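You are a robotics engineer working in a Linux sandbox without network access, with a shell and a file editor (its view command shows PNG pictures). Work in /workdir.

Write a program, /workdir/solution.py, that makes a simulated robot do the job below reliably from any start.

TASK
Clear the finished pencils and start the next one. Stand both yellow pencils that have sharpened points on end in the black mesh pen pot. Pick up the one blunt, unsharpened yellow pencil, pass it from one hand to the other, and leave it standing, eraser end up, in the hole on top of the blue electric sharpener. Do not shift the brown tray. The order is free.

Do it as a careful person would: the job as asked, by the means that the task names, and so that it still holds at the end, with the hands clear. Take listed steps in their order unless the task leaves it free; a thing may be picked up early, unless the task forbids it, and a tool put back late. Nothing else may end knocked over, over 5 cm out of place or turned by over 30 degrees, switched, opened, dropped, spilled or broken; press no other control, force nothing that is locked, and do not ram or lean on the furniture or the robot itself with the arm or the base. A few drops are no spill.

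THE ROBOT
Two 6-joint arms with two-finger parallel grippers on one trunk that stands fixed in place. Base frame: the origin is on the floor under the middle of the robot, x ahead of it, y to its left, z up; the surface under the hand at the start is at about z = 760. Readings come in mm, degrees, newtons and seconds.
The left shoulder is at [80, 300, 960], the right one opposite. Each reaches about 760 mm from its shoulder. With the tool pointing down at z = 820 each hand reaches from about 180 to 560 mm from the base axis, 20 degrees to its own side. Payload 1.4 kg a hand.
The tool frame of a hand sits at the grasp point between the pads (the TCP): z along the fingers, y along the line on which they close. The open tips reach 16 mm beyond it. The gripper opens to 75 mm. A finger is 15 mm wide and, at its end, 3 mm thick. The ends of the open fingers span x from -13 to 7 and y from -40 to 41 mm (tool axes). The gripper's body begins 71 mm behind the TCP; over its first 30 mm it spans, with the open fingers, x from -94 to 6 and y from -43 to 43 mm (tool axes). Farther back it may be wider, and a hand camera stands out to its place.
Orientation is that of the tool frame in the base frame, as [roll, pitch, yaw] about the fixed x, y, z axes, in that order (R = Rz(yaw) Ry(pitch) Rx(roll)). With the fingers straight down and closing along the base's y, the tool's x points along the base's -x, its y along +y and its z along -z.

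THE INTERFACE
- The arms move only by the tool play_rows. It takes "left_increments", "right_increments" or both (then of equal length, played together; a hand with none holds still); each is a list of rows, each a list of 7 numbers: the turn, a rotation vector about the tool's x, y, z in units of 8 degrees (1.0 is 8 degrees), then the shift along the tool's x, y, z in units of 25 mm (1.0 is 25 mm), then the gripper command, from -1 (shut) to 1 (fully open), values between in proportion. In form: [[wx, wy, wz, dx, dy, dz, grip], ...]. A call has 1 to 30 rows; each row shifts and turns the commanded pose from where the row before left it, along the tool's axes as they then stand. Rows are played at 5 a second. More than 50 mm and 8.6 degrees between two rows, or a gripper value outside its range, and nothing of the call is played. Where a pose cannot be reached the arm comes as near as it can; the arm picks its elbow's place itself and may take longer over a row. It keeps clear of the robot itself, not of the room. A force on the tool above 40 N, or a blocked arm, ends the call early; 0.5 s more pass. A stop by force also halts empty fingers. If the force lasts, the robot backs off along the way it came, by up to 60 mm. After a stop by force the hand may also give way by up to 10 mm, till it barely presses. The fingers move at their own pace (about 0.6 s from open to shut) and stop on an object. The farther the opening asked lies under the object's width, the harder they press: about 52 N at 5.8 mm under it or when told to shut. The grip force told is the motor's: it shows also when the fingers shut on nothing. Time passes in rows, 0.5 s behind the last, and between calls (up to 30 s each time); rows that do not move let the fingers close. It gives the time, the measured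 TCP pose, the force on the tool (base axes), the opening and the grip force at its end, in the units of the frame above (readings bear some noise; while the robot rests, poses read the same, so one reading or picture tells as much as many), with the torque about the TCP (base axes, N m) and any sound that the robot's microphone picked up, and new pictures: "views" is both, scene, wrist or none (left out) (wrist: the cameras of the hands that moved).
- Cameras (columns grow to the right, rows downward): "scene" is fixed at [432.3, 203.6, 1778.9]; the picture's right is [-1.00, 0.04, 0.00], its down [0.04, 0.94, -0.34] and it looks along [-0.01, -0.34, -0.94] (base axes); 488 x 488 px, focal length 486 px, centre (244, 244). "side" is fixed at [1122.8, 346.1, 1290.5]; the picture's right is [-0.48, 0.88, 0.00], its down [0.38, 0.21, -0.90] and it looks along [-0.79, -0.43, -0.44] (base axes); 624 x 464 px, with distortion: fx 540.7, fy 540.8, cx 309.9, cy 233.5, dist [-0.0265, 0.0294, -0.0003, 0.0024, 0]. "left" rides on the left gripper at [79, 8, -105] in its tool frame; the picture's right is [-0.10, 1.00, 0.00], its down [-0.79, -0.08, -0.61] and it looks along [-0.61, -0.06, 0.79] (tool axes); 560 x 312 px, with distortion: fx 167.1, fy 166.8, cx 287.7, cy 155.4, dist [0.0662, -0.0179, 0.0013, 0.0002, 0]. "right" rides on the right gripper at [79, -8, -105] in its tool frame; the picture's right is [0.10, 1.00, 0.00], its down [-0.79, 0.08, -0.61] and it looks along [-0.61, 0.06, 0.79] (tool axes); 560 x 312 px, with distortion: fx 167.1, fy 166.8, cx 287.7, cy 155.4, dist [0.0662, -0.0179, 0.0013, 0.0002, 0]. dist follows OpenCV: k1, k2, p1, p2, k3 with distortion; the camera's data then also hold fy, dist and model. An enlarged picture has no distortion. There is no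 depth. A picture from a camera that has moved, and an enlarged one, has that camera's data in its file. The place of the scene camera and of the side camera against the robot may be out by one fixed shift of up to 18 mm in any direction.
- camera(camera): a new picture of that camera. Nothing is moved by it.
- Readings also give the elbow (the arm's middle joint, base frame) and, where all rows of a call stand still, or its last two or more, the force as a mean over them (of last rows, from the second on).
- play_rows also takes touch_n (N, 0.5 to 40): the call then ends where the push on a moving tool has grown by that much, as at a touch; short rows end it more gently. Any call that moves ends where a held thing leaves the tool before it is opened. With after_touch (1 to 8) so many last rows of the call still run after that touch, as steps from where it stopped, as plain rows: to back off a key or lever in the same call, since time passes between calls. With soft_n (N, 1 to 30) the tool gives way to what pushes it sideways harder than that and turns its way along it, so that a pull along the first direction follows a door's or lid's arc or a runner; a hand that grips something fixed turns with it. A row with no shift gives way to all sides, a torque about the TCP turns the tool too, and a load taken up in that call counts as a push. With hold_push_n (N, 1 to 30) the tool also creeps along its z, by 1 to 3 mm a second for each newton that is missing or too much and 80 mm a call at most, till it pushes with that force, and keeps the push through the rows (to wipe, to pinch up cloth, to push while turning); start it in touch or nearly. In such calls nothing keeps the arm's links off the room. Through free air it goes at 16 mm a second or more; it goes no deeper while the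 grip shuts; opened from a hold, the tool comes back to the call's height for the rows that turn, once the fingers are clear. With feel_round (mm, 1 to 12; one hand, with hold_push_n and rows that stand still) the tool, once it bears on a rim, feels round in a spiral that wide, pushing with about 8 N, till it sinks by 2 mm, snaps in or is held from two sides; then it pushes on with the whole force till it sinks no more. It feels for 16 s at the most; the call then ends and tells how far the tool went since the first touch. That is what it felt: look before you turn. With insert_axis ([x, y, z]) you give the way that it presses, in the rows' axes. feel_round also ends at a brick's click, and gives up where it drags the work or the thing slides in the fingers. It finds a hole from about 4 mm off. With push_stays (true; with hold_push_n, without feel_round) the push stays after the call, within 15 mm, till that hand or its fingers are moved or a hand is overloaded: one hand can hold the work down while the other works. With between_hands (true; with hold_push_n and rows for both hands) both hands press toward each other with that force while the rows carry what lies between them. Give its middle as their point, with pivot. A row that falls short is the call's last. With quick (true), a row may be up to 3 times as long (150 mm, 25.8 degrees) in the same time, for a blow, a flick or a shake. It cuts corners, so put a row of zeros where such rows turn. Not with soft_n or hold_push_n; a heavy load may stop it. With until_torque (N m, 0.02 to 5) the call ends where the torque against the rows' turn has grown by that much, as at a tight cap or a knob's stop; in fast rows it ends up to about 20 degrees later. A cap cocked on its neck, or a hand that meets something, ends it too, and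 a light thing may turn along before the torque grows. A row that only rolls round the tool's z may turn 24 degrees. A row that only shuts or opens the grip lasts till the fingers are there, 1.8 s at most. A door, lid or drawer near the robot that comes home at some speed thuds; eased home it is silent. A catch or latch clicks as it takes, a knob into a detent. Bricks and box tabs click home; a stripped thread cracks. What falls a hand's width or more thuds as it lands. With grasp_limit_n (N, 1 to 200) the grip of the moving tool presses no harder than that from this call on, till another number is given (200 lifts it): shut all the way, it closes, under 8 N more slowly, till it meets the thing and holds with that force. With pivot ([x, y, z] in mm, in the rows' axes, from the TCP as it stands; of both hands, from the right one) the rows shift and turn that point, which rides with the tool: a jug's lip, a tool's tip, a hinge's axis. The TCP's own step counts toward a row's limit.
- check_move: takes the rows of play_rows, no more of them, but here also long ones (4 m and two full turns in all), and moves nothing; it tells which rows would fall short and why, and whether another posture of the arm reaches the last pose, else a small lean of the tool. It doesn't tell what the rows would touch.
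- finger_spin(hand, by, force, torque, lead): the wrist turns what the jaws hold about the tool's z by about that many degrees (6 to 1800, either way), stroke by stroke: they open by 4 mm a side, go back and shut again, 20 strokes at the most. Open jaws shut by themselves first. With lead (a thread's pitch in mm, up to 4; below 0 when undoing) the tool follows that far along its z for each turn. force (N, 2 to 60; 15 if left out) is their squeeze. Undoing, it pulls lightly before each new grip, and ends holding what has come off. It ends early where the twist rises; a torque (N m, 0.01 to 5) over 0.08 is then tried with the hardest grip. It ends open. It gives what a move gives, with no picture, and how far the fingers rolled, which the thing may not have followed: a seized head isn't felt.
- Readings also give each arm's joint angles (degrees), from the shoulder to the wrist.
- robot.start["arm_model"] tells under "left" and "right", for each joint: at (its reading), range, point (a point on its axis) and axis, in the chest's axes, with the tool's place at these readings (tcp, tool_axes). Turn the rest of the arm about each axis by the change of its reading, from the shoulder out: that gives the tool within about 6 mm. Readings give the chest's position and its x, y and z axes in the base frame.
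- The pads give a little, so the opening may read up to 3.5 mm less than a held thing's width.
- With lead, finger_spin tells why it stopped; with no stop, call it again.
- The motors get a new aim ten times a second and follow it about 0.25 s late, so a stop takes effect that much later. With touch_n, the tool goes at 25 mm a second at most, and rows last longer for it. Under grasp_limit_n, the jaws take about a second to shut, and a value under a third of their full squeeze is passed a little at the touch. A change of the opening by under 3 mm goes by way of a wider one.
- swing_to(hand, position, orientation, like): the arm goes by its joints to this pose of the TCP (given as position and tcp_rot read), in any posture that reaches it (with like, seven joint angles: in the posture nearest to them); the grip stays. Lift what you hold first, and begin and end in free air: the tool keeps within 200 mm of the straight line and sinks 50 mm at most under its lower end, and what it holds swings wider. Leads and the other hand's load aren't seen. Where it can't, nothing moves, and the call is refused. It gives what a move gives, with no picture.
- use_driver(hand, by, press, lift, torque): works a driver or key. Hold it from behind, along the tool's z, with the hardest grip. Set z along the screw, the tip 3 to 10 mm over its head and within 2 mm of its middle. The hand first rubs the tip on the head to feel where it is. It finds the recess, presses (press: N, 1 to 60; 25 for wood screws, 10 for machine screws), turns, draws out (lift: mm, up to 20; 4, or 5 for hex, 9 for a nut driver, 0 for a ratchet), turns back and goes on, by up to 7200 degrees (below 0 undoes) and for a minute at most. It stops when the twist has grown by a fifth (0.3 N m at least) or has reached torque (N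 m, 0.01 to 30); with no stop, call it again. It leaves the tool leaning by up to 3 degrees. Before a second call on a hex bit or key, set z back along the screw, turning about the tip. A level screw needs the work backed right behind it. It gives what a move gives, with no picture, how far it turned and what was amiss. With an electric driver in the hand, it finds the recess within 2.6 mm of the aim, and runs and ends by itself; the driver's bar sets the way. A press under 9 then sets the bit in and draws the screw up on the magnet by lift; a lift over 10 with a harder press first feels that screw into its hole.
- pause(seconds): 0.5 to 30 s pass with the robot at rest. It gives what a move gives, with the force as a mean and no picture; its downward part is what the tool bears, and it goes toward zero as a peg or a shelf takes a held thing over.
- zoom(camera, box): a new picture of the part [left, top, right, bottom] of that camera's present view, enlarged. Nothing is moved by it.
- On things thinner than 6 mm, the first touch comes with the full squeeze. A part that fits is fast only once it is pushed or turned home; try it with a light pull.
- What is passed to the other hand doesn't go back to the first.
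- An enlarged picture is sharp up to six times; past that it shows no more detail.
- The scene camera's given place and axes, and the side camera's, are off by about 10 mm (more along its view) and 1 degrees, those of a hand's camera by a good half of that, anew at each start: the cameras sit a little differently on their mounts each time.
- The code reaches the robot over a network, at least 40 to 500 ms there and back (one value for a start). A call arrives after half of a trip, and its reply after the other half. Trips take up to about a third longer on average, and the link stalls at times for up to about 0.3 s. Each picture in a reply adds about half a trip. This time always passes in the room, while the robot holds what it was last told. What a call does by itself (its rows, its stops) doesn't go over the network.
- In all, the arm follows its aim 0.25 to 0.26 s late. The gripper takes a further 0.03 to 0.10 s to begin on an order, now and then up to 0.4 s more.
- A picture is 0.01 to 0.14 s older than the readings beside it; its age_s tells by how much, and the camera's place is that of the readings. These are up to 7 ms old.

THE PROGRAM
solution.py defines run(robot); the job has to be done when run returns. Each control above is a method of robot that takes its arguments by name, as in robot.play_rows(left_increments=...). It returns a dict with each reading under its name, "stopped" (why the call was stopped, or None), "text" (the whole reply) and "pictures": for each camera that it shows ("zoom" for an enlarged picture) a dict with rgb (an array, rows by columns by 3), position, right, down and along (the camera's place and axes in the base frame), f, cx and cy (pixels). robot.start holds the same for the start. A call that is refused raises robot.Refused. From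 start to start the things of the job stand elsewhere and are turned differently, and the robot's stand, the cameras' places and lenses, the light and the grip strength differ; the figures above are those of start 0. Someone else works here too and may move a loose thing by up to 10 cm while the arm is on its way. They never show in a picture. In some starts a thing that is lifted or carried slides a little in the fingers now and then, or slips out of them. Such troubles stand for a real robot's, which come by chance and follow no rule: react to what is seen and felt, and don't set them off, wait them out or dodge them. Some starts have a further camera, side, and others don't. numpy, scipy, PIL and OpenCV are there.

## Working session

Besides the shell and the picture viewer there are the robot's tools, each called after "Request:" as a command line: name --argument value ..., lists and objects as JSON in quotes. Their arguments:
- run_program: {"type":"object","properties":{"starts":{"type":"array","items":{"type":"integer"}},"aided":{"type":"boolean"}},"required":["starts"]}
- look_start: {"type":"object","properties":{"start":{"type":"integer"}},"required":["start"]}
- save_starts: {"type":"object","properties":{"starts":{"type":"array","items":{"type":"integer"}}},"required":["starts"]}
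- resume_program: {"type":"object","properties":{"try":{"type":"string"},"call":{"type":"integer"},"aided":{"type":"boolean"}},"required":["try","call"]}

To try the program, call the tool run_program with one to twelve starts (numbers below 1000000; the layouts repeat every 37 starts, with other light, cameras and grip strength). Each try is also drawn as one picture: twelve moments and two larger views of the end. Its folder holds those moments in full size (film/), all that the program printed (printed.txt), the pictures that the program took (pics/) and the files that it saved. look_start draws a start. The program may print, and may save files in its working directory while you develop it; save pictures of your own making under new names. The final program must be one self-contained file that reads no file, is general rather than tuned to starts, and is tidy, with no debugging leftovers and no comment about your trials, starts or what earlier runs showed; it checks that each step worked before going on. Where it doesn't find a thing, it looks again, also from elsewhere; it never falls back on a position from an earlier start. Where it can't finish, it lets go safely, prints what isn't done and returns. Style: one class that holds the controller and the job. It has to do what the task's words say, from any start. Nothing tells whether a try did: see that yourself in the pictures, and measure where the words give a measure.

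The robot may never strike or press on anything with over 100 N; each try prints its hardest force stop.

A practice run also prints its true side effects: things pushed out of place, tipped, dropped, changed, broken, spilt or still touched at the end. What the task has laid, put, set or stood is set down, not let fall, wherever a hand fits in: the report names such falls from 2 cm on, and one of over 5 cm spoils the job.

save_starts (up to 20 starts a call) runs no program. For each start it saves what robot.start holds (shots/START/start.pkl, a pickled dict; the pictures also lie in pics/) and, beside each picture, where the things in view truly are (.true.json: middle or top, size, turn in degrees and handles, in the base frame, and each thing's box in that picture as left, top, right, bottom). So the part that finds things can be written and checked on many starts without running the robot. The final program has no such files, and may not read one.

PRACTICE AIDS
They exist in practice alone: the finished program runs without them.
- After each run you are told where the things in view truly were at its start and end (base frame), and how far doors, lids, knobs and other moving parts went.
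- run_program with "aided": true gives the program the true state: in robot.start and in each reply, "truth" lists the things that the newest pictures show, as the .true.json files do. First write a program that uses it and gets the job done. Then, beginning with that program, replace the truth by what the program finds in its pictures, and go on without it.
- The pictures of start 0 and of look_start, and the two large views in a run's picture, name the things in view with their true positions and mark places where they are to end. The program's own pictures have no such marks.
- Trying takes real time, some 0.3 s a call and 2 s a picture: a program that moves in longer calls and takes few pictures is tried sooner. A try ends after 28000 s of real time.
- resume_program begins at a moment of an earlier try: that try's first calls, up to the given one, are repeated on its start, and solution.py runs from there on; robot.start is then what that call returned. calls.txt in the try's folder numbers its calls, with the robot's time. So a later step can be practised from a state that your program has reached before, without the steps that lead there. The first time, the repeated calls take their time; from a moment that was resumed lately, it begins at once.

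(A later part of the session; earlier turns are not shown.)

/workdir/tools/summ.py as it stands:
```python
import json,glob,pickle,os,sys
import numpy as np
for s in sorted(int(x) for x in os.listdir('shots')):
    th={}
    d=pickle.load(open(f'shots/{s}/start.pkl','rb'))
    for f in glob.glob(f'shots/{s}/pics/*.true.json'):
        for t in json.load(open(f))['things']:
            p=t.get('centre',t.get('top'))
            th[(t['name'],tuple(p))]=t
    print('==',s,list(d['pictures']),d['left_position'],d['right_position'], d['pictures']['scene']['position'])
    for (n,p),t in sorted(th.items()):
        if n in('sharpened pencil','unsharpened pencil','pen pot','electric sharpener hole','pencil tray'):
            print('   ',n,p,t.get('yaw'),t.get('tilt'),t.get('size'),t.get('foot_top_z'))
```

```bash
cd /workdir; cat src/01_geometry.py src/03_pictures.py
```

```text
"""Stand the sharpened pencils in the pen pot and the blunt one in the sharpener.

The robot first calibrates both arms and its cameras from a tour of hand
pictures, so that all that follows works in one true frame (mm, degrees).
"""
from types import SimpleNamespace

import cv2
import numpy as np
from scipy import ndimage
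from scipy.optimize import least_squares
from scipy.spatial.transform import Rotation

# The robot. Joints: azimuth, shoulder, elbow, wrist pitch, wrist yaw, roll.
SIDE = {"left": 1, "right": -1}
OTHER = {"left": "right", "right": "left"}
UPPER_ARM, FOREARM, WRIST_LINK, SHOULDER_OUT = 264.0, 252.24, 74.0, 20.0
WRIST_IN_TOOL = np.array([-44.0, 0.0, -166.3])
JOINT_LOW = np.array([-100.0, -80.0, 10.0, -68.0, -80.0, -111.0])
JOINT_HIGH = np.array([100.0, 110.0, 152.0, 96.0, 80.0, 111.0])
BACKLASH = 0.16
FRICTION = np.array([0.19, 0.55, 0.5, 0.32, 0.26, 0.34])
FULL_OPENING = 75.0
FINGER_TIP = 16.0
WORK_AREA = ((200.0, 960.0), (-560.0, 560.0))
DESK_GUESS = 760.0

X, Y, Z = np.eye(3)


# ---------------------------------------------------------------- geometry

def unit(v):
    v = np.asarray(v, float)
    return v / np.linalg.norm(v, axis=-1, keepdims=True)


def turn(axis, degrees):
    return cv2.Rodrigues(np.asarray(axis, float) * np.radians(degrees))[0]


def turn_vector(R):
    return Rotation.from_matrix(R).as_rotvec(degrees=True)


def pose(R, p):
    T = np.eye(4)
    T[:3, :3], T[:3, 3] = R, p
    return T


def small_pose(v):
    return pose(turn(v[:3], 1.0), v[3:6])


def inverse(T):
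    return pose(T[:3, :3].T, -T[:3, :3].T @ T[:3, 3])


def apply(T, points):
    return np.asarray(points) @ T[:3, :3].T + T[:3, 3]


def shifted(T, shift):
    return pose(T[:3, :3], T[:3, 3] + shift)


def heading(degrees):
    return np.array([np.cos(np.radians(degrees)), np.sin(np.radians(degrees)), 0.0])


def azimuth(v):
    return np.degrees(np.arctan2(v[1], v[0]))


def angle_between(a, b):
    return np.degrees(np.arccos(np.clip(unit(a) @ unit(b), -1, 1)))


def straight_path(A, B, step):
    """Poses from A (left out) to B, at most `step` mm and 5 degrees apart."""
    w, d = turn_vector(A[:3, :3].T @ B[:3, :3]), B[:3, 3] - A[:3, 3]
    n = int(max(np.linalg.norm(d) / step, np.linalg.norm(w) / 5)) + 1
    return [pose(A[:3, :3] @ turn(w, k / n), A[:3, 3] + d * k / n) for k in range(1, n + 1)]


# -------------------------------------------------------------- kinematics

def arm_base(hand):
    return np.array([60.0, 300.0 * SIDE[hand], 960.0])


def arm_chain(hand, q):
    """The tool's pose, and a point and the axis of every joint."""
    R = turn(Z, q[0])
    across = R[:, 1]
    shoulder = arm_base(hand) + SHOULDER_OUT * R[:, 0]
    points = [arm_base(hand), shoulder]
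    for angle, length in zip(q[1:4], (UPPER_ARM, FOREARM, WRIST_LINK)):
        R = R @ turn(Y, angle)
        points.append(points[-1] + length * R[:, 2])
    yaw_axis = R[:, 0]
    R = R @ turn(X, q[4]) @ turn(Z, q[5])
    tool = pose(R, points[-1] - R @ WRIST_IN_TOOL)
    return tool, np.array(points + points[-1:]), np.array([Z, across, across, across, yaw_axis, R[:, 2]])


def forward(hand, q):
    return arm_chain(hand, q)[0]


def joints_for(hand, T):
    """Elbow-up joint angles for a tool pose; a straight elbow where it is too far."""
    wrist = apply(T, WRIST_IN_TOOL) - arm_base(hand)
    M = turn(Z, -azimuth(wrist)) @ T[:3, :3]
    pitch = np.arctan2(M[0, 2], M[2, 2])
    pitch += 2 * np.pi * (pitch < -0.5)
    out = np.hypot(wrist[0], wrist[1]) - SHOULDER_OUT - WRIST_LINK * np.sin(pitch)
    up = wrist[2] - WRIST_LINK * np.cos(pitch)
    bend = np.arccos(np.clip((out**2 + up**2 - UPPER_ARM**2 - FOREARM**2) / (2 * UPPER_ARM * FOREARM), -1, 1))
    lean = np.arctan2(out, up) - np.arctan2(FOREARM * np.sin(bend), UPPER_ARM + FOREARM * np.cos(bend))
    return np.r_[azimuth(wrist), np.degrees([lean, bend, pitch - lean - bend,
                                             np.arcsin(np.clip(-M[1, 2], -1, 1)), np.arctan2(M[1, 0], M[1, 1])])]


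def joint_room(q):
    """Degrees left to the nearest joint limit; below zero out of range."""
    return min((q - JOINT_LOW).min(), (JOINT_HIGH - q).min())


def gravity_torques(points, axes):
    """Rough holding torques (N m), which bend the joints."""
    centres = np.array([(points[1] + points[2]) / 2, (points[2] + points[3]) / 2, points[4], points[4] + 60 * axes[5]])
    weights = np.array([1.2, 0.9, 0.4, 1.1]) * 9.81e-3
    torques = np.zeros(6)
    for j in range(1, 5):
        lever = weights[j - 1:] @ (centres[j - 1:] - points[j])
        torques[j] = lever[0] * axes[j, 1] - lever[1] * axes[j, 0]
    return torques


def aimed_tool(hand, position, tilt, roll=0.0, sideways=0.0):
    """A tool pose whose fingers lean `tilt` from straight down, away from the shoulder."""
    R = turn(Z, azimuth(position - arm_base(hand))) @ turn(Y, 180 - tilt) @ turn(X, sideways) @ turn(Z, roll)
    return pose(R, position)


def joint_path(hand, start, goal):
    """Joint angles from start (left out) to goal, in steps that fit a row."""
    n = int(np.abs(goal - start).max() / 5) + 1
    while True:
        path = np.linspace(start, goal, n + 1)
        poses = np.array([forward(hand, q) for q in path])
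        shift = np.linalg.norm(np.diff(poses[:, :3, 3], axis=0), axis=1).max()
        swing = np.linalg.norm(turn_vector(poses[:-1, :3, :3].transpose(0, 2, 1) @ poses[1:, :3, :3]), axis=1).max()
        excess = max(shift / 34, swing / 5.5)
        if excess <= 1:
            return list(path[1:])
        n = int(n * excess) + 1


# ---------------------------------------------------------------- pictures

def make_view(camera, picture):
    """A picture with its lens and the camera's pose as the robot gives it."""
    axes = Rotation.from_matrix(np.column_stack([picture["right"], picture["down"], picture["along"]]))
    given = pose(axes.as_matrix(), picture["position"])
    K = np.array([[picture["f"], 0, picture["cx"] - 0.5], [0, picture.get("fy", picture["f"]), picture["cy"] - 0.5], [0, 0, 1]])
    return SimpleNamespace(camera=camera, rgb=np.ascontiguousarray(picture["rgb"]), K=K, given=given, T=given,
                           dist=np.array(picture.get("dist", np.zeros(5)), float))


def pixels(view, points):
    """Where points of the room lie in a picture; far outside it if they are behind the camera."""
    local = apply(inverse(view.T), points)
    flat = local[..., :2] / np.maximum(local[..., 2:], 1e-3)
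    r2 = np.minimum((flat**2).sum(-1, keepdims=True), 4.0)
    k1, k2, p1, p2, _ = view.dist
    flat = np.clip(flat, -50, 50)
    flat = flat * (1 + k1 * r2 + k2 * r2**2 + 2 * (flat @ [p2, p1])[..., None]) + r2 * [p2, p1]
    return flat * view.K[[0, 1], [0, 1]] + view.K[:2, 2]


def camera_rays(view, uv):
    uv = np.asarray(uv, float)
    flat = cv2.undistortPointsIter(uv.reshape(-1, 1, 2), view.K, view.dist, None, None, (cv2.TERM_CRITERIA_COUNT, 20, 0))
    return np.c_[flat[:, 0], np.ones(len(flat))].reshape(*uv.shape[:-1], 3)


def rays(view, uv):
    return unit(camera_rays(view, uv)) @ view.T[:3, :3].T


def on_level(view, uv, height):
    """Where the rays through pixels meet a level plane."""
    d = rays(view, uv)
    return view.T[:3, 3] + d * (height - view.T[2, 3]) / np.minimum(d[..., 2:], -1e-3)


def inside(view, uv, margin=0):
    return ((uv >= margin) & (uv <= np.array(view.rgb.shape[1::-1]) - 1 - margin)).all(-1)


def sample(image, uv):
    """An image's values at a grid of fractional pixels."""
    uv = np.asarray(uv, np.float32)
    return cv2.remap(image, uv[..., 0], uv[..., 1], cv2.INTER_LINEAR, borderMode=cv2.BORDER_REPLICATE)


def desk_grid(cell, height):
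    """Points of a level plane over the work area, laid out as a picture seen from above."""
    x, y = np.meshgrid(*(np.arange(low, high, cell) for low, high in WORK_AREA), indexing="ij")
    return np.dstack([x, y, np.full(x.shape, float(height))])
```

```bash
cd /workdir; cat src/02_calibration.py src/06_control.py
```

```text
# ------------------------------------------------------------- calibration
# An arm's errors: 6 joint offsets, 6 for the camera's mount, 6 sags, 1 backlash.

ERROR_GUESS = np.r_[np.zeros(18), BACKLASH]
ERROR_SPREAD = np.r_[1.0, 1.5, 1.5, 3.0, 3.0, 3.0, [0.5] * 3, [5.0] * 3, 1e-3, 0.06, 0.25, 0.4, 0.8, 1e-3, 0.06]
HAND_VIEW_SPREAD = np.r_[[0.1] * 3, [0.7] * 3]
FIXED_VIEW_SPREAD = np.r_[[1.0] * 3, [18.0] * 3]


def joint_errors(errors, torques, play):
    offsets = errors[:6] + errors[12:18] * torques
    offsets[0] += errors[18] * play
    return offsets


def arm_correction(hand, q, errors, play):
    """The motion that takes a read pose of the hand to the true one."""
    read, points, axes = arm_chain(hand, q)
    return forward(hand, q + joint_errors(errors, gravity_torques(points, axes), play)) @ inverse(read)


def camera_jacobian(view, T):
    """How a hand camera turns (degrees) and shifts with each of its arm's errors."""
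    _, points, axes = arm_chain(view.camera, view.q)
    joints = np.hstack([axes, np.radians(np.cross(axes, T[:3, 3] - points))]).T
    return np.hstack([joints, np.kron(np.eye(2), T[:3, :3]), joints * gravity_torques(points, axes),
                      joints[:, :1] * view.play])


def find_features(view):
    """Rays (camera frame, z = 1) and descriptors of features, in the picture and in its map of the desk."""
    grey = (255 * (cv2.cvtColor(view.rgb, cv2.COLOR_RGB2GRAY) / 255.0) ** 0.7).astype(np.uint8)
    mask = np.full(grey.shape, 255, np.uint8)
    if view.camera in SIDE:
        outline = [[0, -50, 22], [0, 50, 22], [10, 95, -58], [0, 62, -105], [0, -62, -105], [10, -95, -58]]
        cv2.fillPoly(mask, [pixels(view, apply(view.tool, outline)).astype(np.int32)], 0)
    desk = desk_grid(2.0, DESK_GUESS + 20)
    on_desk = pixels(view, desk)
    steep = unit(desk - view.T[:3, 3])[..., 2] < -0.45
    desk_mask = sample(mask, on_desk) * (inside(view, on_desk, 6) & steep)
    found, codes = [np.zeros((0, 2))], [np.zeros((0, 128), np.float32)]
    for image, allowed, back in ((grey, mask, None), (sample(grey, on_desk), desk_mask, on_desk)):
        keys, code = cv2.SIFT_create(900, contrastThreshold=0.012).detectAndCompute(image, allowed)
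        if keys:
            uv = np.array([k.pt for k in keys]) - 0.25
            if back is not None:
                uv = sample(back.astype(np.float32), uv[None])[0]
            found.append(camera_rays(view, uv)[:, :2])
            codes.append(np.sqrt(code / code.sum(1, keepdims=True)))
    return np.vstack(found), np.vstack(codes)


def link_features(features, poses, tolerance):
    """Tracks of (view, feature) that look alike and whose rays meet within `tolerance` (rad)."""
    rays = [unit(np.c_[f, np.ones(len(f))]) @ T[:3, :3].T for (f, _), T in zip(features, poses)]
    links = []
    for i in range(len(features)):
        for j in range(i):
            if min(len(rays[i]), len(rays[j])) < 8:
                continue
            distance = np.sqrt(np.maximum(2 - 2 * features[i][1] @ features[j][1].T, 0))
            a, b = np.arange(len(distance)), distance.argmin(1)
            nearest = np.partition(distance, 1, axis=1)
            plane = unit(np.cross(poses[i][:3, 3] - poses[j][:3, 3] + 1e-6, rays[i]))
            good = ((nearest[:, 0] < (0.75 if tolerance > 0.03 else 0.85) * nearest[:, 1]) & (distance.argmin(0)[b] == a)
                    & (np.abs((plane * rays[j][b]).sum(1)) < tolerance))
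            a, b = a[good], b[good]
            if tolerance > 0.03:
                if len(a) < 12:
                    continue
                agree = cv2.findEssentialMat(features[i][0][a], features[j][0][b], np.eye(3), cv2.RANSAC, 0.99, 0.005)[1]
                if agree is None or agree.sum() < 10:
                    continue
                a, b = a[agree[:, 0] > 0], b[agree[:, 0] > 0]
            links += [(distance[m, n], (i, m), (j, n)) for m, n in zip(a, b)]
    track_of = {}
    for _, a, b in sorted(links):
        first, second = track_of.setdefault(a, dict([a])), track_of.setdefault(b, dict([b]))
        if not first.keys() & second.keys():
            first.update(second)
            track_of.update({item: first for item in second.items()})
    return [t for t in {id(t): t for t in track_of.values()}.values() if len(t) >= 3]


def meeting_points(origins, directions, owner, count):
    """For each group of rays, the point nearest to them all."""
    across = np.eye(3) - directions[:, :, None] * directions[:, None, :]
    A, b = np.tile(1e-9 * np.eye(3), (count, 1, 1)), np.zeros((count, 3, 1))
    np.add.at(A, owner, across)
    np.add.at(b, owner, across @ origins[:, :, None])
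    return np.linalg.solve(A, b)[:, :, 0]


def reduced_system(poses, points, seen_by, owner, seen, scale):
    """Normal equations of the reprojection error in the poses alone, and the step of the points."""
    R, offset = poses[seen_by, :3, :3], points[owner] - poses[seen_by, :3, 3]
    local = np.einsum("nji,nj->ni", R, offset)
    depth = np.maximum(local[:, 2:], 30)
    miss = local[:, :2] / depth - seen
    weight = (local[:, 2] > 30) / (scale**2 + (miss**2).sum(1))
    by_point = np.dstack([np.tile(np.eye(2), (len(R), 1, 1)), -local[:, :2] / depth]) / depth[:, :, None] @ R.transpose(0, 2, 1)
    by_pose = np.dstack([np.radians(np.cross(by_point, offset[:, None, :])), -by_point])
    pose_t, point_t = (weight[:, None, None] * J.transpose(0, 2, 1) for J in (by_pose, by_point))
    n, m = len(poses), len(points)
    U, V, W = np.zeros((n, n, 6, 6)), np.tile(1e-4 * np.eye(3), (m, 1, 1)), np.zeros((m, n, 6, 3))
    pose_slope, point_slope = np.zeros((n, 6, 1)), np.zeros((m, 3, 1))
    np.add.at(U, (seen_by, seen_by), pose_t @ by_pose)
    np.add.at(V, owner, point_t @ by_point)
    np.add.at(pose_slope, seen_by, pose_t @ miss[:, :, None])
    np.add.at(point_slope, owner, point_t @ miss[:, :, None])
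    W[owner, seen_by] = pose_t @ by_point
    W, V = W.reshape(m, 6 * n, 3), np.linalg.inv(V)
    WV = W @ V
    S = U.transpose(0, 2, 1, 3).reshape(6 * n, 6 * n) - np.tensordot(WV, W, ([0, 2], [0, 2]))
    slope = pose_slope.ravel() - (WV @ point_slope).sum(0)[:, 0]
    return S, slope, lambda step: -(V @ point_slope)[:, :, 0] - step @ WV, np.hypot(*miss.T)


def calibrate(views):
    """Bundle adjustment of both arms' errors and of the fixed cameras' places.

    Returns the errors of each arm, a small correction for each view, and how
    many features of each view agree with the result.
    """
    features = [find_features(v) for v in views]
    n, k = len(views), len(ERROR_GUESS)
    guess = np.r_[ERROR_GUESS, ERROR_GUESS, np.zeros(6 * n)]
    spread = np.concatenate([ERROR_SPREAD] * 2 + [HAND_VIEW_SPREAD if v.camera in SIDE else FIXED_VIEW_SPREAD for v in views])
    part = {"left": slice(0, k), "right": slice(k, 2 * k)}
    state = guess.copy()

    def current_poses():
        poses, J = [], np.hstack([np.zeros((6 * n, 2 * k)), np.eye(6 * n)])
        for i, (view, slack) in enumerate(zip(views, state[2 * k:].reshape(n, 6))):
            T = view.given
            if view.camera in SIDE:
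                errors = state[part[view.camera]]
                T = arm_correction(view.camera, view.q, errors, view.play) @ T @ small_pose(errors[6:12])
                J[6 * i:6 * i + 6, part[view.camera]] = camera_jacobian(view, T)
            poses.append(pose(turn(slack[:3], 1.0) @ T[:3, :3], T[:3, 3] + slack[3:]))
        return np.array(poses), J

    agreeing = np.zeros(n)
    for tolerance, scales in ((0.15, (0.03, 0.01, 0.004)), (0.012, (0.004, 0.003))):
        tracks = link_features(features, current_poses()[0], tolerance)
        if not tracks:
            break
        owner, seen_by = np.array([(t, i) for t, track in enumerate(tracks) for i in track]).T
        seen = np.array([features[i][0][f] for track in tracks for i, f in track.items()])
        for scale in scales:
            poses = current_poses()[0]
            rays = np.einsum("nij,nj->ni", poses[seen_by, :3, :3], unit(np.c_[seen, np.ones(len(seen))]))
            points = meeting_points(poses[seen_by, :3, 3], rays, owner, len(tracks))
            for _ in range(6):
                poses, J = current_poses()
                S, slope, point_step, miss = reduced_system(poses, points, seen_by, owner, seen, scale)
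                step = -np.linalg.solve(J.T @ S @ J + np.diag(spread**-2), J.T @ slope + (state - guess) / spread**2)
                state += step
                points += point_step(J @ step)
        agreeing = np.bincount(seen_by, miss < 0.006, n)
    return {hand: state[part[hand]] for hand in SIDE}, current_poses()[0], agreeing


# ----------------------------------------------------------------- the job

class Trouble(Exception):
    """A step did not come out as planned."""


class PencilJob:
    def __init__(self, robot):
        self.robot = robot
        self.now = robot.start
        self.errors = {hand: ERROR_GUESS.copy() for hand in SIDE}
        self.slack = {hand: 0.0 for hand in SIDE}
        self.aim = {hand: self.read_pose(hand) for hand in SIDE}
        self.opening = {hand: FULL_OPENING for hand in SIDE}
        self.fixed_cameras = {name: None for name in robot.start["pictures"] if name not in SIDE}

    # ------------------------------------------------------------ readings

    def read_pose(self, hand):
        R = Rotation.from_euler("xyz", self.now[hand + "_tcp_rot"], degrees=True).as_matrix()
        return pose(R, self.now[hand + "_position"])

    def read_joints(self, hand):
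        return joints_for(hand, self.read_pose(hand))

    def correction(self, hand):
        return arm_correction(hand, self.read_joints(hand), self.errors[hand], self.slack[hand])

    def tool(self, hand):
        """Where the hand truly is."""
        return self.correction(hand) @ self.read_pose(hand)

    def take_readings(self, reply):
        before = {hand: self.read_joints(hand)[0] for hand in SIDE}
        self.now = reply
        for hand in SIDE:
            moved = self.read_joints(hand)[0] - before[hand]
            self.slack[hand] = np.clip(self.slack[hand] - moved / BACKLASH, -1, 1)

    def placed(self, view):
        """The view with its camera's true pose."""
        camera = view.camera
        if camera in SIDE:
            view.q, view.play, view.tool = self.read_joints(camera), self.slack[camera], self.tool(camera)
            view.T = self.correction(camera) @ view.given @ small_pose(self.errors[camera][6:12])
        elif self.fixed_cameras[camera] is not None:
            view.T = self.fixed_cameras[camera]
        return view

    def picture(self, camera):
        return self.placed(make_view(camera, self.robot.camera(camera=camera)["pictures"][camera]))

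    def zoom(self, camera, box):
        return self.placed(make_view(camera, self.robot.zoom(camera=camera, box=[int(b) for b in box])["pictures"]["zoom"]))

    # -------------------------------------------------------------- motion

    def play(self, hand, path, rest=2, **options):
        """Run the hand along true joint angles, leading each joint by its friction."""
        before = self.read_joints(hand)
        lead = joints_for(hand, self.aim[hand]) - before
        slack, aims = self.slack[hand], []
        last = joints_for(hand, self.tool(hand))[0]
        for true in path:
            if abs(true[0] - last) > 0.04:
                slack, last = -np.sign(true[0] - last), true[0]
            q = true - joint_errors(self.errors[hand], gravity_torques(*arm_chain(hand, true)[1:]), slack)
            way = np.sign(q - before) * (np.abs(q - before) > 0.04)
            ahead = np.clip(lead * way, FRICTION, 2 * FRICTION) if len(path) == 1 else FRICTION
            lead = np.where(way == 0, lead + before - q, way * ahead)
            aims.append(forward(hand, q + lead))
            before = q
        aims = aims or [self.aim[hand]]
        return self.send(hand, aims + aims[-1:] * rest, **options)

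    def send(self, hand, aims, **options):
        """Play commanded poses; returns why the call was stopped, or None."""
        for first in range(0, len(aims), 30):
            rows = []
            for T in aims[first:first + 30]:
                step = inverse(self.aim[hand]) @ T
                rows.append([*turn_vector(step[:3, :3]) / 8, *step[:3, 3] / 25, 2 * self.opening[hand] / FULL_OPENING - 1])
                self.aim[hand] = T
            self.take_readings(self.robot.play_rows(**{hand + "_increments": np.array(rows).tolist()}, **options))
            if self.now["stopped"]:
                self.aim[hand] = self.read_pose(hand)
                return self.now["stopped"]
        return None

    def line(self, hand, goal, step=25.0, **options):
        return self.play(hand, [joints_for(hand, T) for T in straight_path(self.tool(hand), goal, step)], **options)

    def set_opening(self, hand, width, rest=3, **options):
        self.opening[hand] = width
        return self.play(hand, [], rest, **options)
```

```bash
cd /workdir; cat dev/rec.py dev/e3.py tools/lib.py tools/tcal.py tools/m.py tools/mont.py
```

```text
import pickle
np.set_printoptions(suppress=True,linewidth=170,precision=1)
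SURVEY=[(310,-220,990,15,-70,-40),(420,-250,1050,60,-90,-10),(470,-80,985,15,-90,20),(560,20,1020,60,-80,25),(650,-110,990,60,-50,-30),(290,-300,1090,35,-20,-15),(410,40,990,30,20,-40),(290,-60,990,60,50,30),(560,40,1000,45,80,35),(570,-270,1050,60,90,-40),(550,-310,990,25,40,-30),(420,-280,990,40,-10,40)]
def mirrored(hand,x,y,z,tilt,roll,side):
    s=-SIDE[hand]; return aimed_tool(hand,np.array([x,y*s,z],float),tilt,roll*s,side*s)
class Exp(PencilJob):
    log=[]
    def go(s,h,T): return s.play(h,joint_path(h,joints_for(h,s.tool(h)),joints_for(h,T)))
    def park(s,h): s.go(h,mirrored(h,290,-500,1060,45,0,0))
    def survey(s):
        for h in SIDE:
            s.line(h,shifted(s.tool(h),90*Z)); s.park(h)
        views=[s.picture(c) for c in s.fixed_cameras]
        for h in SIDE:
            for a in SURVEY:
                s.go(h,mirrored(h,*a)); views.append(s.picture(h))
            s.park(h)
        s.errors,P,ag=calibrate(views); print(ag,s.errors)
        for v,T in zip(views,P):
            v.T=T; s.keep('survey',v)
            if v.camera not in SIDE: s.fixed_cameras[v.camera]=T
    def keep(s,tag,v): s.log.append((tag,dict(vars(v)),{h:s.tool(h) for h in SIDE},s.now.get('truth')))
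    def save(s): pickle.dump((s.log,s.errors,s.robot.start.get('truth')),open('log.pkl','wb'))
    def err(s,h,T,tag=''):
        A=s.tool(h); print(tag,'err',A[:3,3]-T[:3,3],turn_vector(A[:3,:3]@T[:3,:3].T),'lead',(joints_for(h,s.aim[h])-s.read_joints(h)).round(2).tolist(),'F',s.now[h+'_force'],s.now['stopped'])
def run(robot):
    s=Exp(robot); s.survey(); h='right'
    s.keep('scene',s.picture('scene'))
    for p,t in (((450,-100,900),0),((600,-200,950),40),((500,-50,1070),60)):
        T=aimed_tool(h,np.array(p,float),t); s.go(h,T); s.err(h,T,'go')
        for k in range(3): s.line(h,T); s.err(h,T,' fix')
        for d in ([1,0,0],[0,1.5,0],[0,0,-2],[0,0,-40]):
            T=shifted(T,d); s.line(h,T,5); s.err(h,T,f' step{d}')
    # hand model pictures
    for name,R in (('side',turn(Y,90)@turn(Z,90)),('top',turn(Y,90))):
        T=pose(turn(Z,40)@R,[560,110,1030]); s.go(h,T)
        for o in (75,7):
            s.set_opening(h,o); v=s.picture('scene'); c=pixels(v,apply(s.tool(h),[-30,0,-110])); s.keep(name,s.zoom('scene',[c[0]-120,c[1]-120,c[0]+120,c[1]+120]))
    s.set_opening(h,20)
    T=aimed_tool(h,np.array([440,-90,900.]),0); s.go(h,T)
    T=shifted(T,[0,0,-105]); s.line(h,T); s.line(h,T); s.err(h,T,'hover')
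    for touch in (3,6):
        s.line(h,shifted(T,[0,0,-30]),3,touch_n=touch); s.err(h,T,'touch'); print('tip z',s.tool(h)[2,3]-16); print(s.now['text'][:300])
        s.send(h,[s.aim[h]]*3); s.err(h,T,'rest')
        s.line(h,T); s.err(h,T,'back'); s.line(h,T); s.err(h,T,'back')
    for k in range(12):
        G=shifted(T,[0,0,-10-1.5*k])
        if k==0: s.line(h,G,3)
        else: s.send(h,[shifted(s.aim[h],[0,0,-1.5])]*2)
        print(round(G[2,3]-16,1),round(s.tool(h)[2,3]-16,1),s.now[h+'_force'],s.tool(h)[:2,3])
    s.line(h,shifted(T,[0,0,100])); s.err(h,shifted(T,[0,0,100]),'up')
    s.save()
import sys,pickle,glob,time,os
for f in sorted(glob.glob('/workdir/src/0[1-5]*.py')): exec(compile(open(f).read(),f,'exec'))
sys.path.insert(0,'/workdir/tools')
from mont import mont
np.set_printoptions(suppress=True,linewidth=170,precision=1)
def load(run):
    d=run if os.path.isdir(str(run)) else glob.glob(f'/workdir/runs/{run}*')[0]
    log,E,truth=pickle.load(open(d+'/log.pkl','rb'))[:3]
    return [(t,SimpleNamespace(**v),tools,tr) for t,v,tools,tr in log],E,truth
def poly(im,uv,col=(0,255,0)):
    cv2.polylines(im,[(np.asarray(uv)*8).astype(np.int32)],False,col,1,cv2.LINE_AA,3)
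import sys,pickle,time
for f in ('01_geometry','02_calibration','03_pictures'): exec(open(f'src/{f}.py').read())
np.set_printoptions(suppress=True,linewidth=170,precision=2)
def meas(r,h): return pose(Rotation.from_euler('xyz',r[h+'_tcp_rot'],degrees=True).as_matrix(),r[h+'_position'])
log=pickle.load(open(f'runs/{sys.argv[1]}/log.pkl','rb'))
views=[];prev={}
for (t0,c0,r0),(t1,c1,r1) in zip(log,log[1:]):
    if t0=='pose':
        h=list(r1['pictures'])[0]; v=make_view(h,r1['pictures'][h]); v.tool=meas(r0,h); v.q=joints_for(h,v.tool); v.play=-np.sign(v.q[0]-prev.get(h,v.q[0])); prev[h]=v.q[0]; views.append(v)
fixed=[make_view('scene',log[-1][2]['pictures']['scene']),make_view('side',log[0][2]['pictures']['side'])]
tests=[('right',aimed_tool('right',np.array([420,-50,776.]),0,60)),('right',aimed_tool('right',np.array([600,-250,820.]),30)),('right',aimed_tool('right',np.array([750,-50,920.]),80)),('left',aimed_tool('left',np.array([473,191,1070.]),60))]
truth=np.array([[423,141,920],[639,-292,822],[728,-79,760.]])
for sel in ([i for i in range(64) if i%32<12],[i for i in range(64) if 12<=i%32<24],[i for i in range(64) if i%32>=20]):
    t=time.time(); vs=[views[i] for i in sel]+fixed
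    E,P,ag=calibrate(vs); print(len(vs),'time',round(time.time()-t,1),'agree',np.median(ag),ag.min(),ag[-2:])
    print(np.concatenate([(arm_correction(h,joints_for(h,T),E[h],0)@T)[:3,3]-T[:3,3] for h,T in tests]))
    fixed[0].T=P[-2]; print('scene',pixels(fixed[0],truth).ravel(),P[-2][:3,3]-fixed[0].given[:3,3])
import sys,glob,cv2,os
sys.path.insert(0,'tools')
from mont import mont
# m.py run cols out ids...
d=sys.argv[1]; d=d if os.path.isdir(d) else glob.glob(f'runs/{int(d):03d}_*')[0]
fs=[]
for i in sys.argv[4:]:
    if '-' in i:
        a,b=i.split('-')
        for k in range(int(a),int(b)+1): fs+=sorted(glob.glob(f'{d}/pics/{k:03d}_*.png'))
    else: fs+=sorted(glob.glob(f'{d}/pics/{int(i):03d}_*.png'))
mont([cv2.imread(f)[:,:,::-1] for f in fs],int(sys.argv[2]),sys.argv[3],[os.path.basename(f) for f in fs])
import sys,pickle,numpy as np,cv2
def mont(ims,cols,path,labels=None):
    h=max(i.shape[0] for i in ims); w=max(i.shape[1] for i in ims)
    rows=(len(ims)+cols-1)//cols
    M=np.zeros((rows*h,cols*w,3),np.uint8)
    for k,i in enumerate(ims):
        i=np.ascontiguousarray(i).copy()
        if labels: cv2.putText(i,str(labels[k]),(4,16),0,0.55,(0,255,0),1)
        M[k//cols*h:k//cols*h+i.shape[0],k%cols*w:k%cols*w+i.shape[1]]=i
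    cv2.imwrite(path,M[:,:,::-1])
if __name__=='__main__':
    cam=sys.argv[1]; S=[int(x) for x in sys.argv[4:]]
    mont([pickle.load(open(f'shots/{s}/start.pkl','rb'))['pictures'][cam]['rgb'] for s in S],int(sys.argv[2]),sys.argv[3],S)
```

View /workdir/start0/pics/000_side.png

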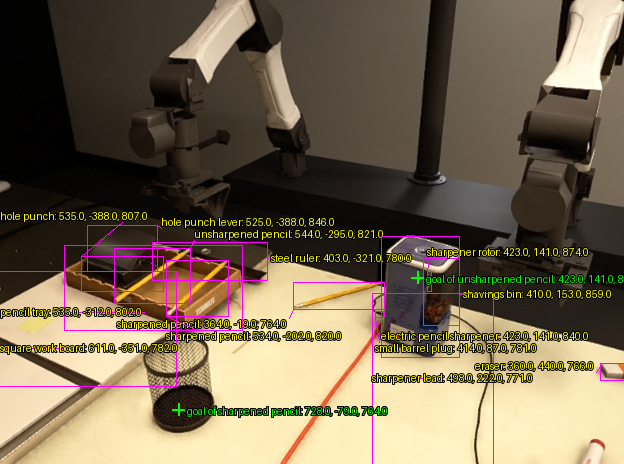

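```bash
cd /workdir; ls runs/005_start0/pics | head -50; python3 tools/m.py 5 3 view/a.png 1-40; cat shots/0/pics/000_scene.true.json | head -c 3000; python3 tools/summ.py | head -45
```

```text
000_left.json
000_left.png
000_right.json
000_right.png
000_scene.json
000_scene.png
000_side.json
000_side.png
007_scene.json
007_scene.png
008_side.json
008_side.png
011_left.json
011_left.png
013_left.json
013_left.png
016_left.json
016_left.png
018_left.json
018_left.png
021_left.json
021_left.png
023_left.json
023_left.png
026_left.json
026_left.png
029_left.json
029_left.png
031_left.json
031_left.png
034_left.json
034_left.png
037_left.json
037_left.png
040_left.json
040_left.png
044_right.json
044_right.png
046_right.json
046_right.png
049_right.json
049_right.png
051_right.json
051_right.png
054_right.json
054_right.png
056_right.json
056_right.png
059_right.json
059_right.png
{"time_s": 0.0, "things": [{"name": "sharpened pencil", "centre": [364.0, -19.0, 764.0], "size": [190.0, 8.0, 7.0], "yaw": 146.0, "tilt": 0, "foot_top_z": [760.0, 767.0], "box": [242, 289, 323, 338]}, {"name": "pen pot", "top": [728.0, -79.0, 764.0], "size": [55.0, 55.0], "yaw": 29.0}, {"name": "sharpened pencil", "centre": [534.0, -202.0, 820.0], "size": [190.0, 8.0, 7.0], "yaw": -173.0, "tilt": 0, "foot_top_z": [816.0, 823.0], "box": [150, 217, 239, 233]}, {"name": "unsharpened pencil", "centre": [544.0, -295.0, 821.0], "size": [190.0, 8.0, 7.0], "yaw": 2.0, "tilt": 1, "foot_top_z": [816.0, 827.0], "box": [146, 180, 224, 189]}, {"name": "electric sharpener hole", "top": [423.0, 141.0, 872.0], "size": [9.0, 9.0], "yaw": -96.0}, {"name": "steel ruler", "centre": [403.0, -321.0, 780.0], "size": [314.0, 29.0, 1.0], "yaw": -90.0, "tilt": 0, "foot_top_z": [779.0, 780.0], "box": [248, 162, 267, 245]},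 {"name": "shavings bin", "centre": [410.0, 153.0, 859.0], "size": [62.0, 72.0, 95.0], "yaw": -96.0, "tilt": 0, "foot_top_z": [812.0, 907.0], "handles": [[379.0, 157.0, 816.0]]}, {"name": "hole punch lever", "centre": [525.0, -388.0, 846.0], "handles": [[498.0, -388.0, 860.0]], "moves": "turns", "axis": [0.0, -1.0, 0.0], "pivot": [564.0, -388.0, 822.0], "now": -0.0, "shut_open": [0.0, 16.0], "box": [180, 123, 212, 167]}, {"name": "sharpener rotor", "centre": [423.0, 141.0, 874.0], "moves": "turns", "axis": [0.0, 0.0, 1.0], "pivot": [423.0, 141.0, 880.0], "now": -0.0, "shut_open": [0.0, 360.0]}, {"name": "pencil tray", "centre": [535.0, -312.0, 802.0], "size": [279.0, 150.0, 35.0], "yaw": -90.0, "tilt": 0, "foot_top_z": [785.0, 820.0], "box": [159, 120, 233, 245]}, {"name": "sharpener lead", "centre": [498.0, 222.0, 771.0], "corners": [[801.0, 335.0, 839.0], [801.0, 335.0, 839.0], [323.0, 144.0, 762.0], [338.0, 42.0, 762.0]], "top_z": 840.0, "box": [144, 342, 310, 488]}, {"name": "electric pencil sharpener", "centre": [423.0, 141.0, 840.0], "size": [90.0, 78.0, 160.0], "yaw": -96.0, "tilt": 0, "foot_top_z": [760.0, 920.0], "box": [234, 363, 284, 423]}, {"name": "hole punch", "centre": [535.0, -388.0, 807.0], "size": [115.0, 105.0, 38.0], "yaw": -90.0, "tilt": 0, "foot_top_z": [788.0, 826.0], "box": [172, 126, 212, 176]}, {"name": "eraser", "centre": [360.0, 440.0, 766.0], "size": [62.0, 22.0, 12.0], "yaw": -65.0, "tilt": 0, "foot_top_z": [760.0, 772.0]}, {"name": "small barrel plug", "centre": [414.0, 87.0, 781.0], "size": [10.0, 9.0, 37.0], "yaw": -6.0, "tilt": 90, "foot_top_z": [776.0, 786.0]}, {"name": "square work board", "centre": [611.0, -351.0, 782.0], "size": [305.0, 305.0, 6.0], "yaw": -89.0, "tilt": 0, "foot_top_z": [779.0, 785.0], "box": [91, 111, 234, 238]}]}==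 0 ['scene', 'right', 'left', 'side'] [395.9, 298.3, 886.5] [396.9, -300.4, 884.6] [ 432.3  203.6 1778.9]
    electric sharpener hole (423.0, 141.0, 872.0) -96.0 None [9.0, 9.0] None
    pen pot (728.0, -79.0, 764.0) 29.0 None [55.0, 55.0] None
    pencil tray (535.0, -312.0, 802.0) -90.0 0 [279.0, 150.0, 35.0] [785.0, 820.0]
    sharpened pencil (364.0, -19.0, 764.0) 146.0 0 [190.0, 8.0, 7.0] [760.0, 767.0]
    sharpened pencil (534.0, -202.0, 820.0) -173.0 0 [190.0, 8.0, 7.0] [816.0, 823.0]
    unsharpened pencil (544.0, -295.0, 821.0) 2.0 1 [190.0, 8.0, 7.0] [816.0, 827.0]
== 1 ['scene', 'right', 'left', 'side'] [397.0, 298.2, 885.4] [397.2, -299.7, 884.3] [ 460.8  240.  1766.8]
    electric sharpener hole (473.0, 191.0, 872.0) -96.0 None [9.0, 9.0] None
    pen pot (782.0, -40.0, 764.0) 149.0 None [55.0, 55.0] None
    pencil tray (585.0, -262.0, 802.0) -90.0 0 [279.0, 150.0, 35.0] [785.0, 820.0]
    sharpened pencil (511.0, -50.0, 764.0) 133.0 0 [190.0, 8.0, 7.0] [760.0, 767.0]
    sharpened pencil (584.0, -152.0, 820.0) -173.0 0 [190.0, 8.0, 7.0] [816.0, 823.0]
    unsharpened pencil (594.0, -245.0, 821.0) 2.0 1 [190.0, 8.0, 7.0] [816.0, 827.0]
== 2 ['scene', 'right', 'left', 'side'] [397.0, 301.8, 884.9] [398.0, -302.7, 884.3] [ 601.    46.4 2147.5]
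    electric sharpener hole (423.0, 191.0, 872.0) -96.0 None [9.0, 9.0] None
    pen pot (729.0, -23.0, 764.0) 48.0 None [55.0, 55.0] None
    pencil tray (535.0, -262.0, 802.0) -90.0 0 [279.0, 150.0, 35.0] [785.0, 820.0]
    sharpened pencil (471.0, -70.0, 764.0) 138.0 0 [190.0, 8.0, 7.0] [760.0, 767.0]
    sharpened pencil (534.0, -152.0, 820.0) -173.0 0 [190.0, 8.0, 7.0] [816.0, 823.0]
    unsharpened pencil (544.0, -245.0, 821.0) 2.0 1 [190.0, 8.0, 7.0] [816.0, 827.0]
== 3 ['scene', 'right', 'left', 'side'] [396.6, 297.7, 884.9] [397.9, -302.4, 884.5] [ 383.7  185.9 2107. ]
    electric sharpener hole (473.0, 191.0, 872.0) -96.0 None [9.0, 9.0] None
    pen pot (621.0, 1.0, 764.0) 1.0 None [55.0, 55.0] None
    pencil tray (585.0, -262.0, 802.0) -90.0 0 [279.0, 150.0, 35.0] [785.0, 820.0]
    sharpened pencil (514.0, -47.0, 764.0) -76.0 0 [190.0, 8.0, 7.0] [760.0, 767.0]
    sharpened pencil (584.0, -152.0, 820.0) -173.0 0 [190.0, 8.0, 7.0] [816.0, 823.0]
    unsharpened pencil (594.0, -245.0, 821.0) 2.0 1 [190.0, 8.0, 7.0] [816.0, 827.0]
== 4 ['scene', 'right', 'left', 'side'] [397.7, 299.8, 885.8] [398.9, -303.1, 884.5] [ 351.7  281.4 1719.4]
    electric sharpener hole (473.0, 141.0, 872.0) -96.0 None [9.0, 9.0] None
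    pen pot (745.0, -88.0, 764.0) 168.0 None [55.0, 55.0] None
    pencil tray (585.0, -312.0, 802.0) -90.0 0 [279.0, 150.0, 35.0] [785.0, 820.0]
    sharpened pencil (531.0, -93.0, 764.0) 79.0 0 [190.0, 8.0, 7.0] [760.0, 767.0]
    sharpened pencil (584.0, -202.0, 820.0) -173.0 0 [190.0, 8.0, 7.0] [816.0, 823.0]
    unsharpened pencil (594.0, -295.0, 821.0) 2.0 1 [190.0, 8.0, 7.0] [816.0, 827.0]
== 5 ['scene', 'right', 'left', 'side'] [395.9, 301.2, 885.8] [398.2, -302.5, 884.6] [ 575.8   37.5 1769.3]
    electric sharpener hole (473.0, 191.0, 872.0) -96.0 None [9.0, 9.0] None
    pen pot (596.0, 37.0, 764.0) -11.0 None [55.0, 55.0] None
    pencil tray (585.0, -262.0, 802.0) -90.0 0 [279.0, 150.0, 35.0] [785.0, 820.0]
    sharpened pencil (466.0, -80.0, 764.0) -1.0 0 [190.0, 8.0, 7.0] [760.0, 767.0]
    sharpened pencil (584.0, -152.0, 820.0) -173.0 0 [190.0, 8.0, 7.0] [816.0, 823.0]
    unsharpened pencil (594.0, -245.0, 821.0) 2.0 1 [190.0, 8.0, 7.0] [816.0, 827.0]
== 6 ['scene', 'right', 'left', 'side'] [397.1, 299.9, 885.5] [398.0, -299.6, 884.4] [ 469.5  187.  1753.9]
    electric sharpener hole (423.0, 191.0, 872.0) -96.0 None [9.0, 9.0] None
    pen pot (550.0, -24.0, 764.0) 3.0 None [55.0, 55.0] NoneTraceback (most recent call last):
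  File "/workdir/tools/summ.py", line 10, in <module>
    print('==',s,list(d['pictures']),d['left_position'],d['right_position'], d['pictures']['scene']['position'])
    ~~~~~^^^^^^^^^^^^^^^^^^^^^^^^^^^^^^^^^^^^^^^^^^^^^^^^^^^^^^^^^^^^^^^^^^^^^^^^^^^^^^^^^^^^^^^^^^^^^^^^^^^^^^^
BrokenPipeError: [Errno 32] Broken pipe
```

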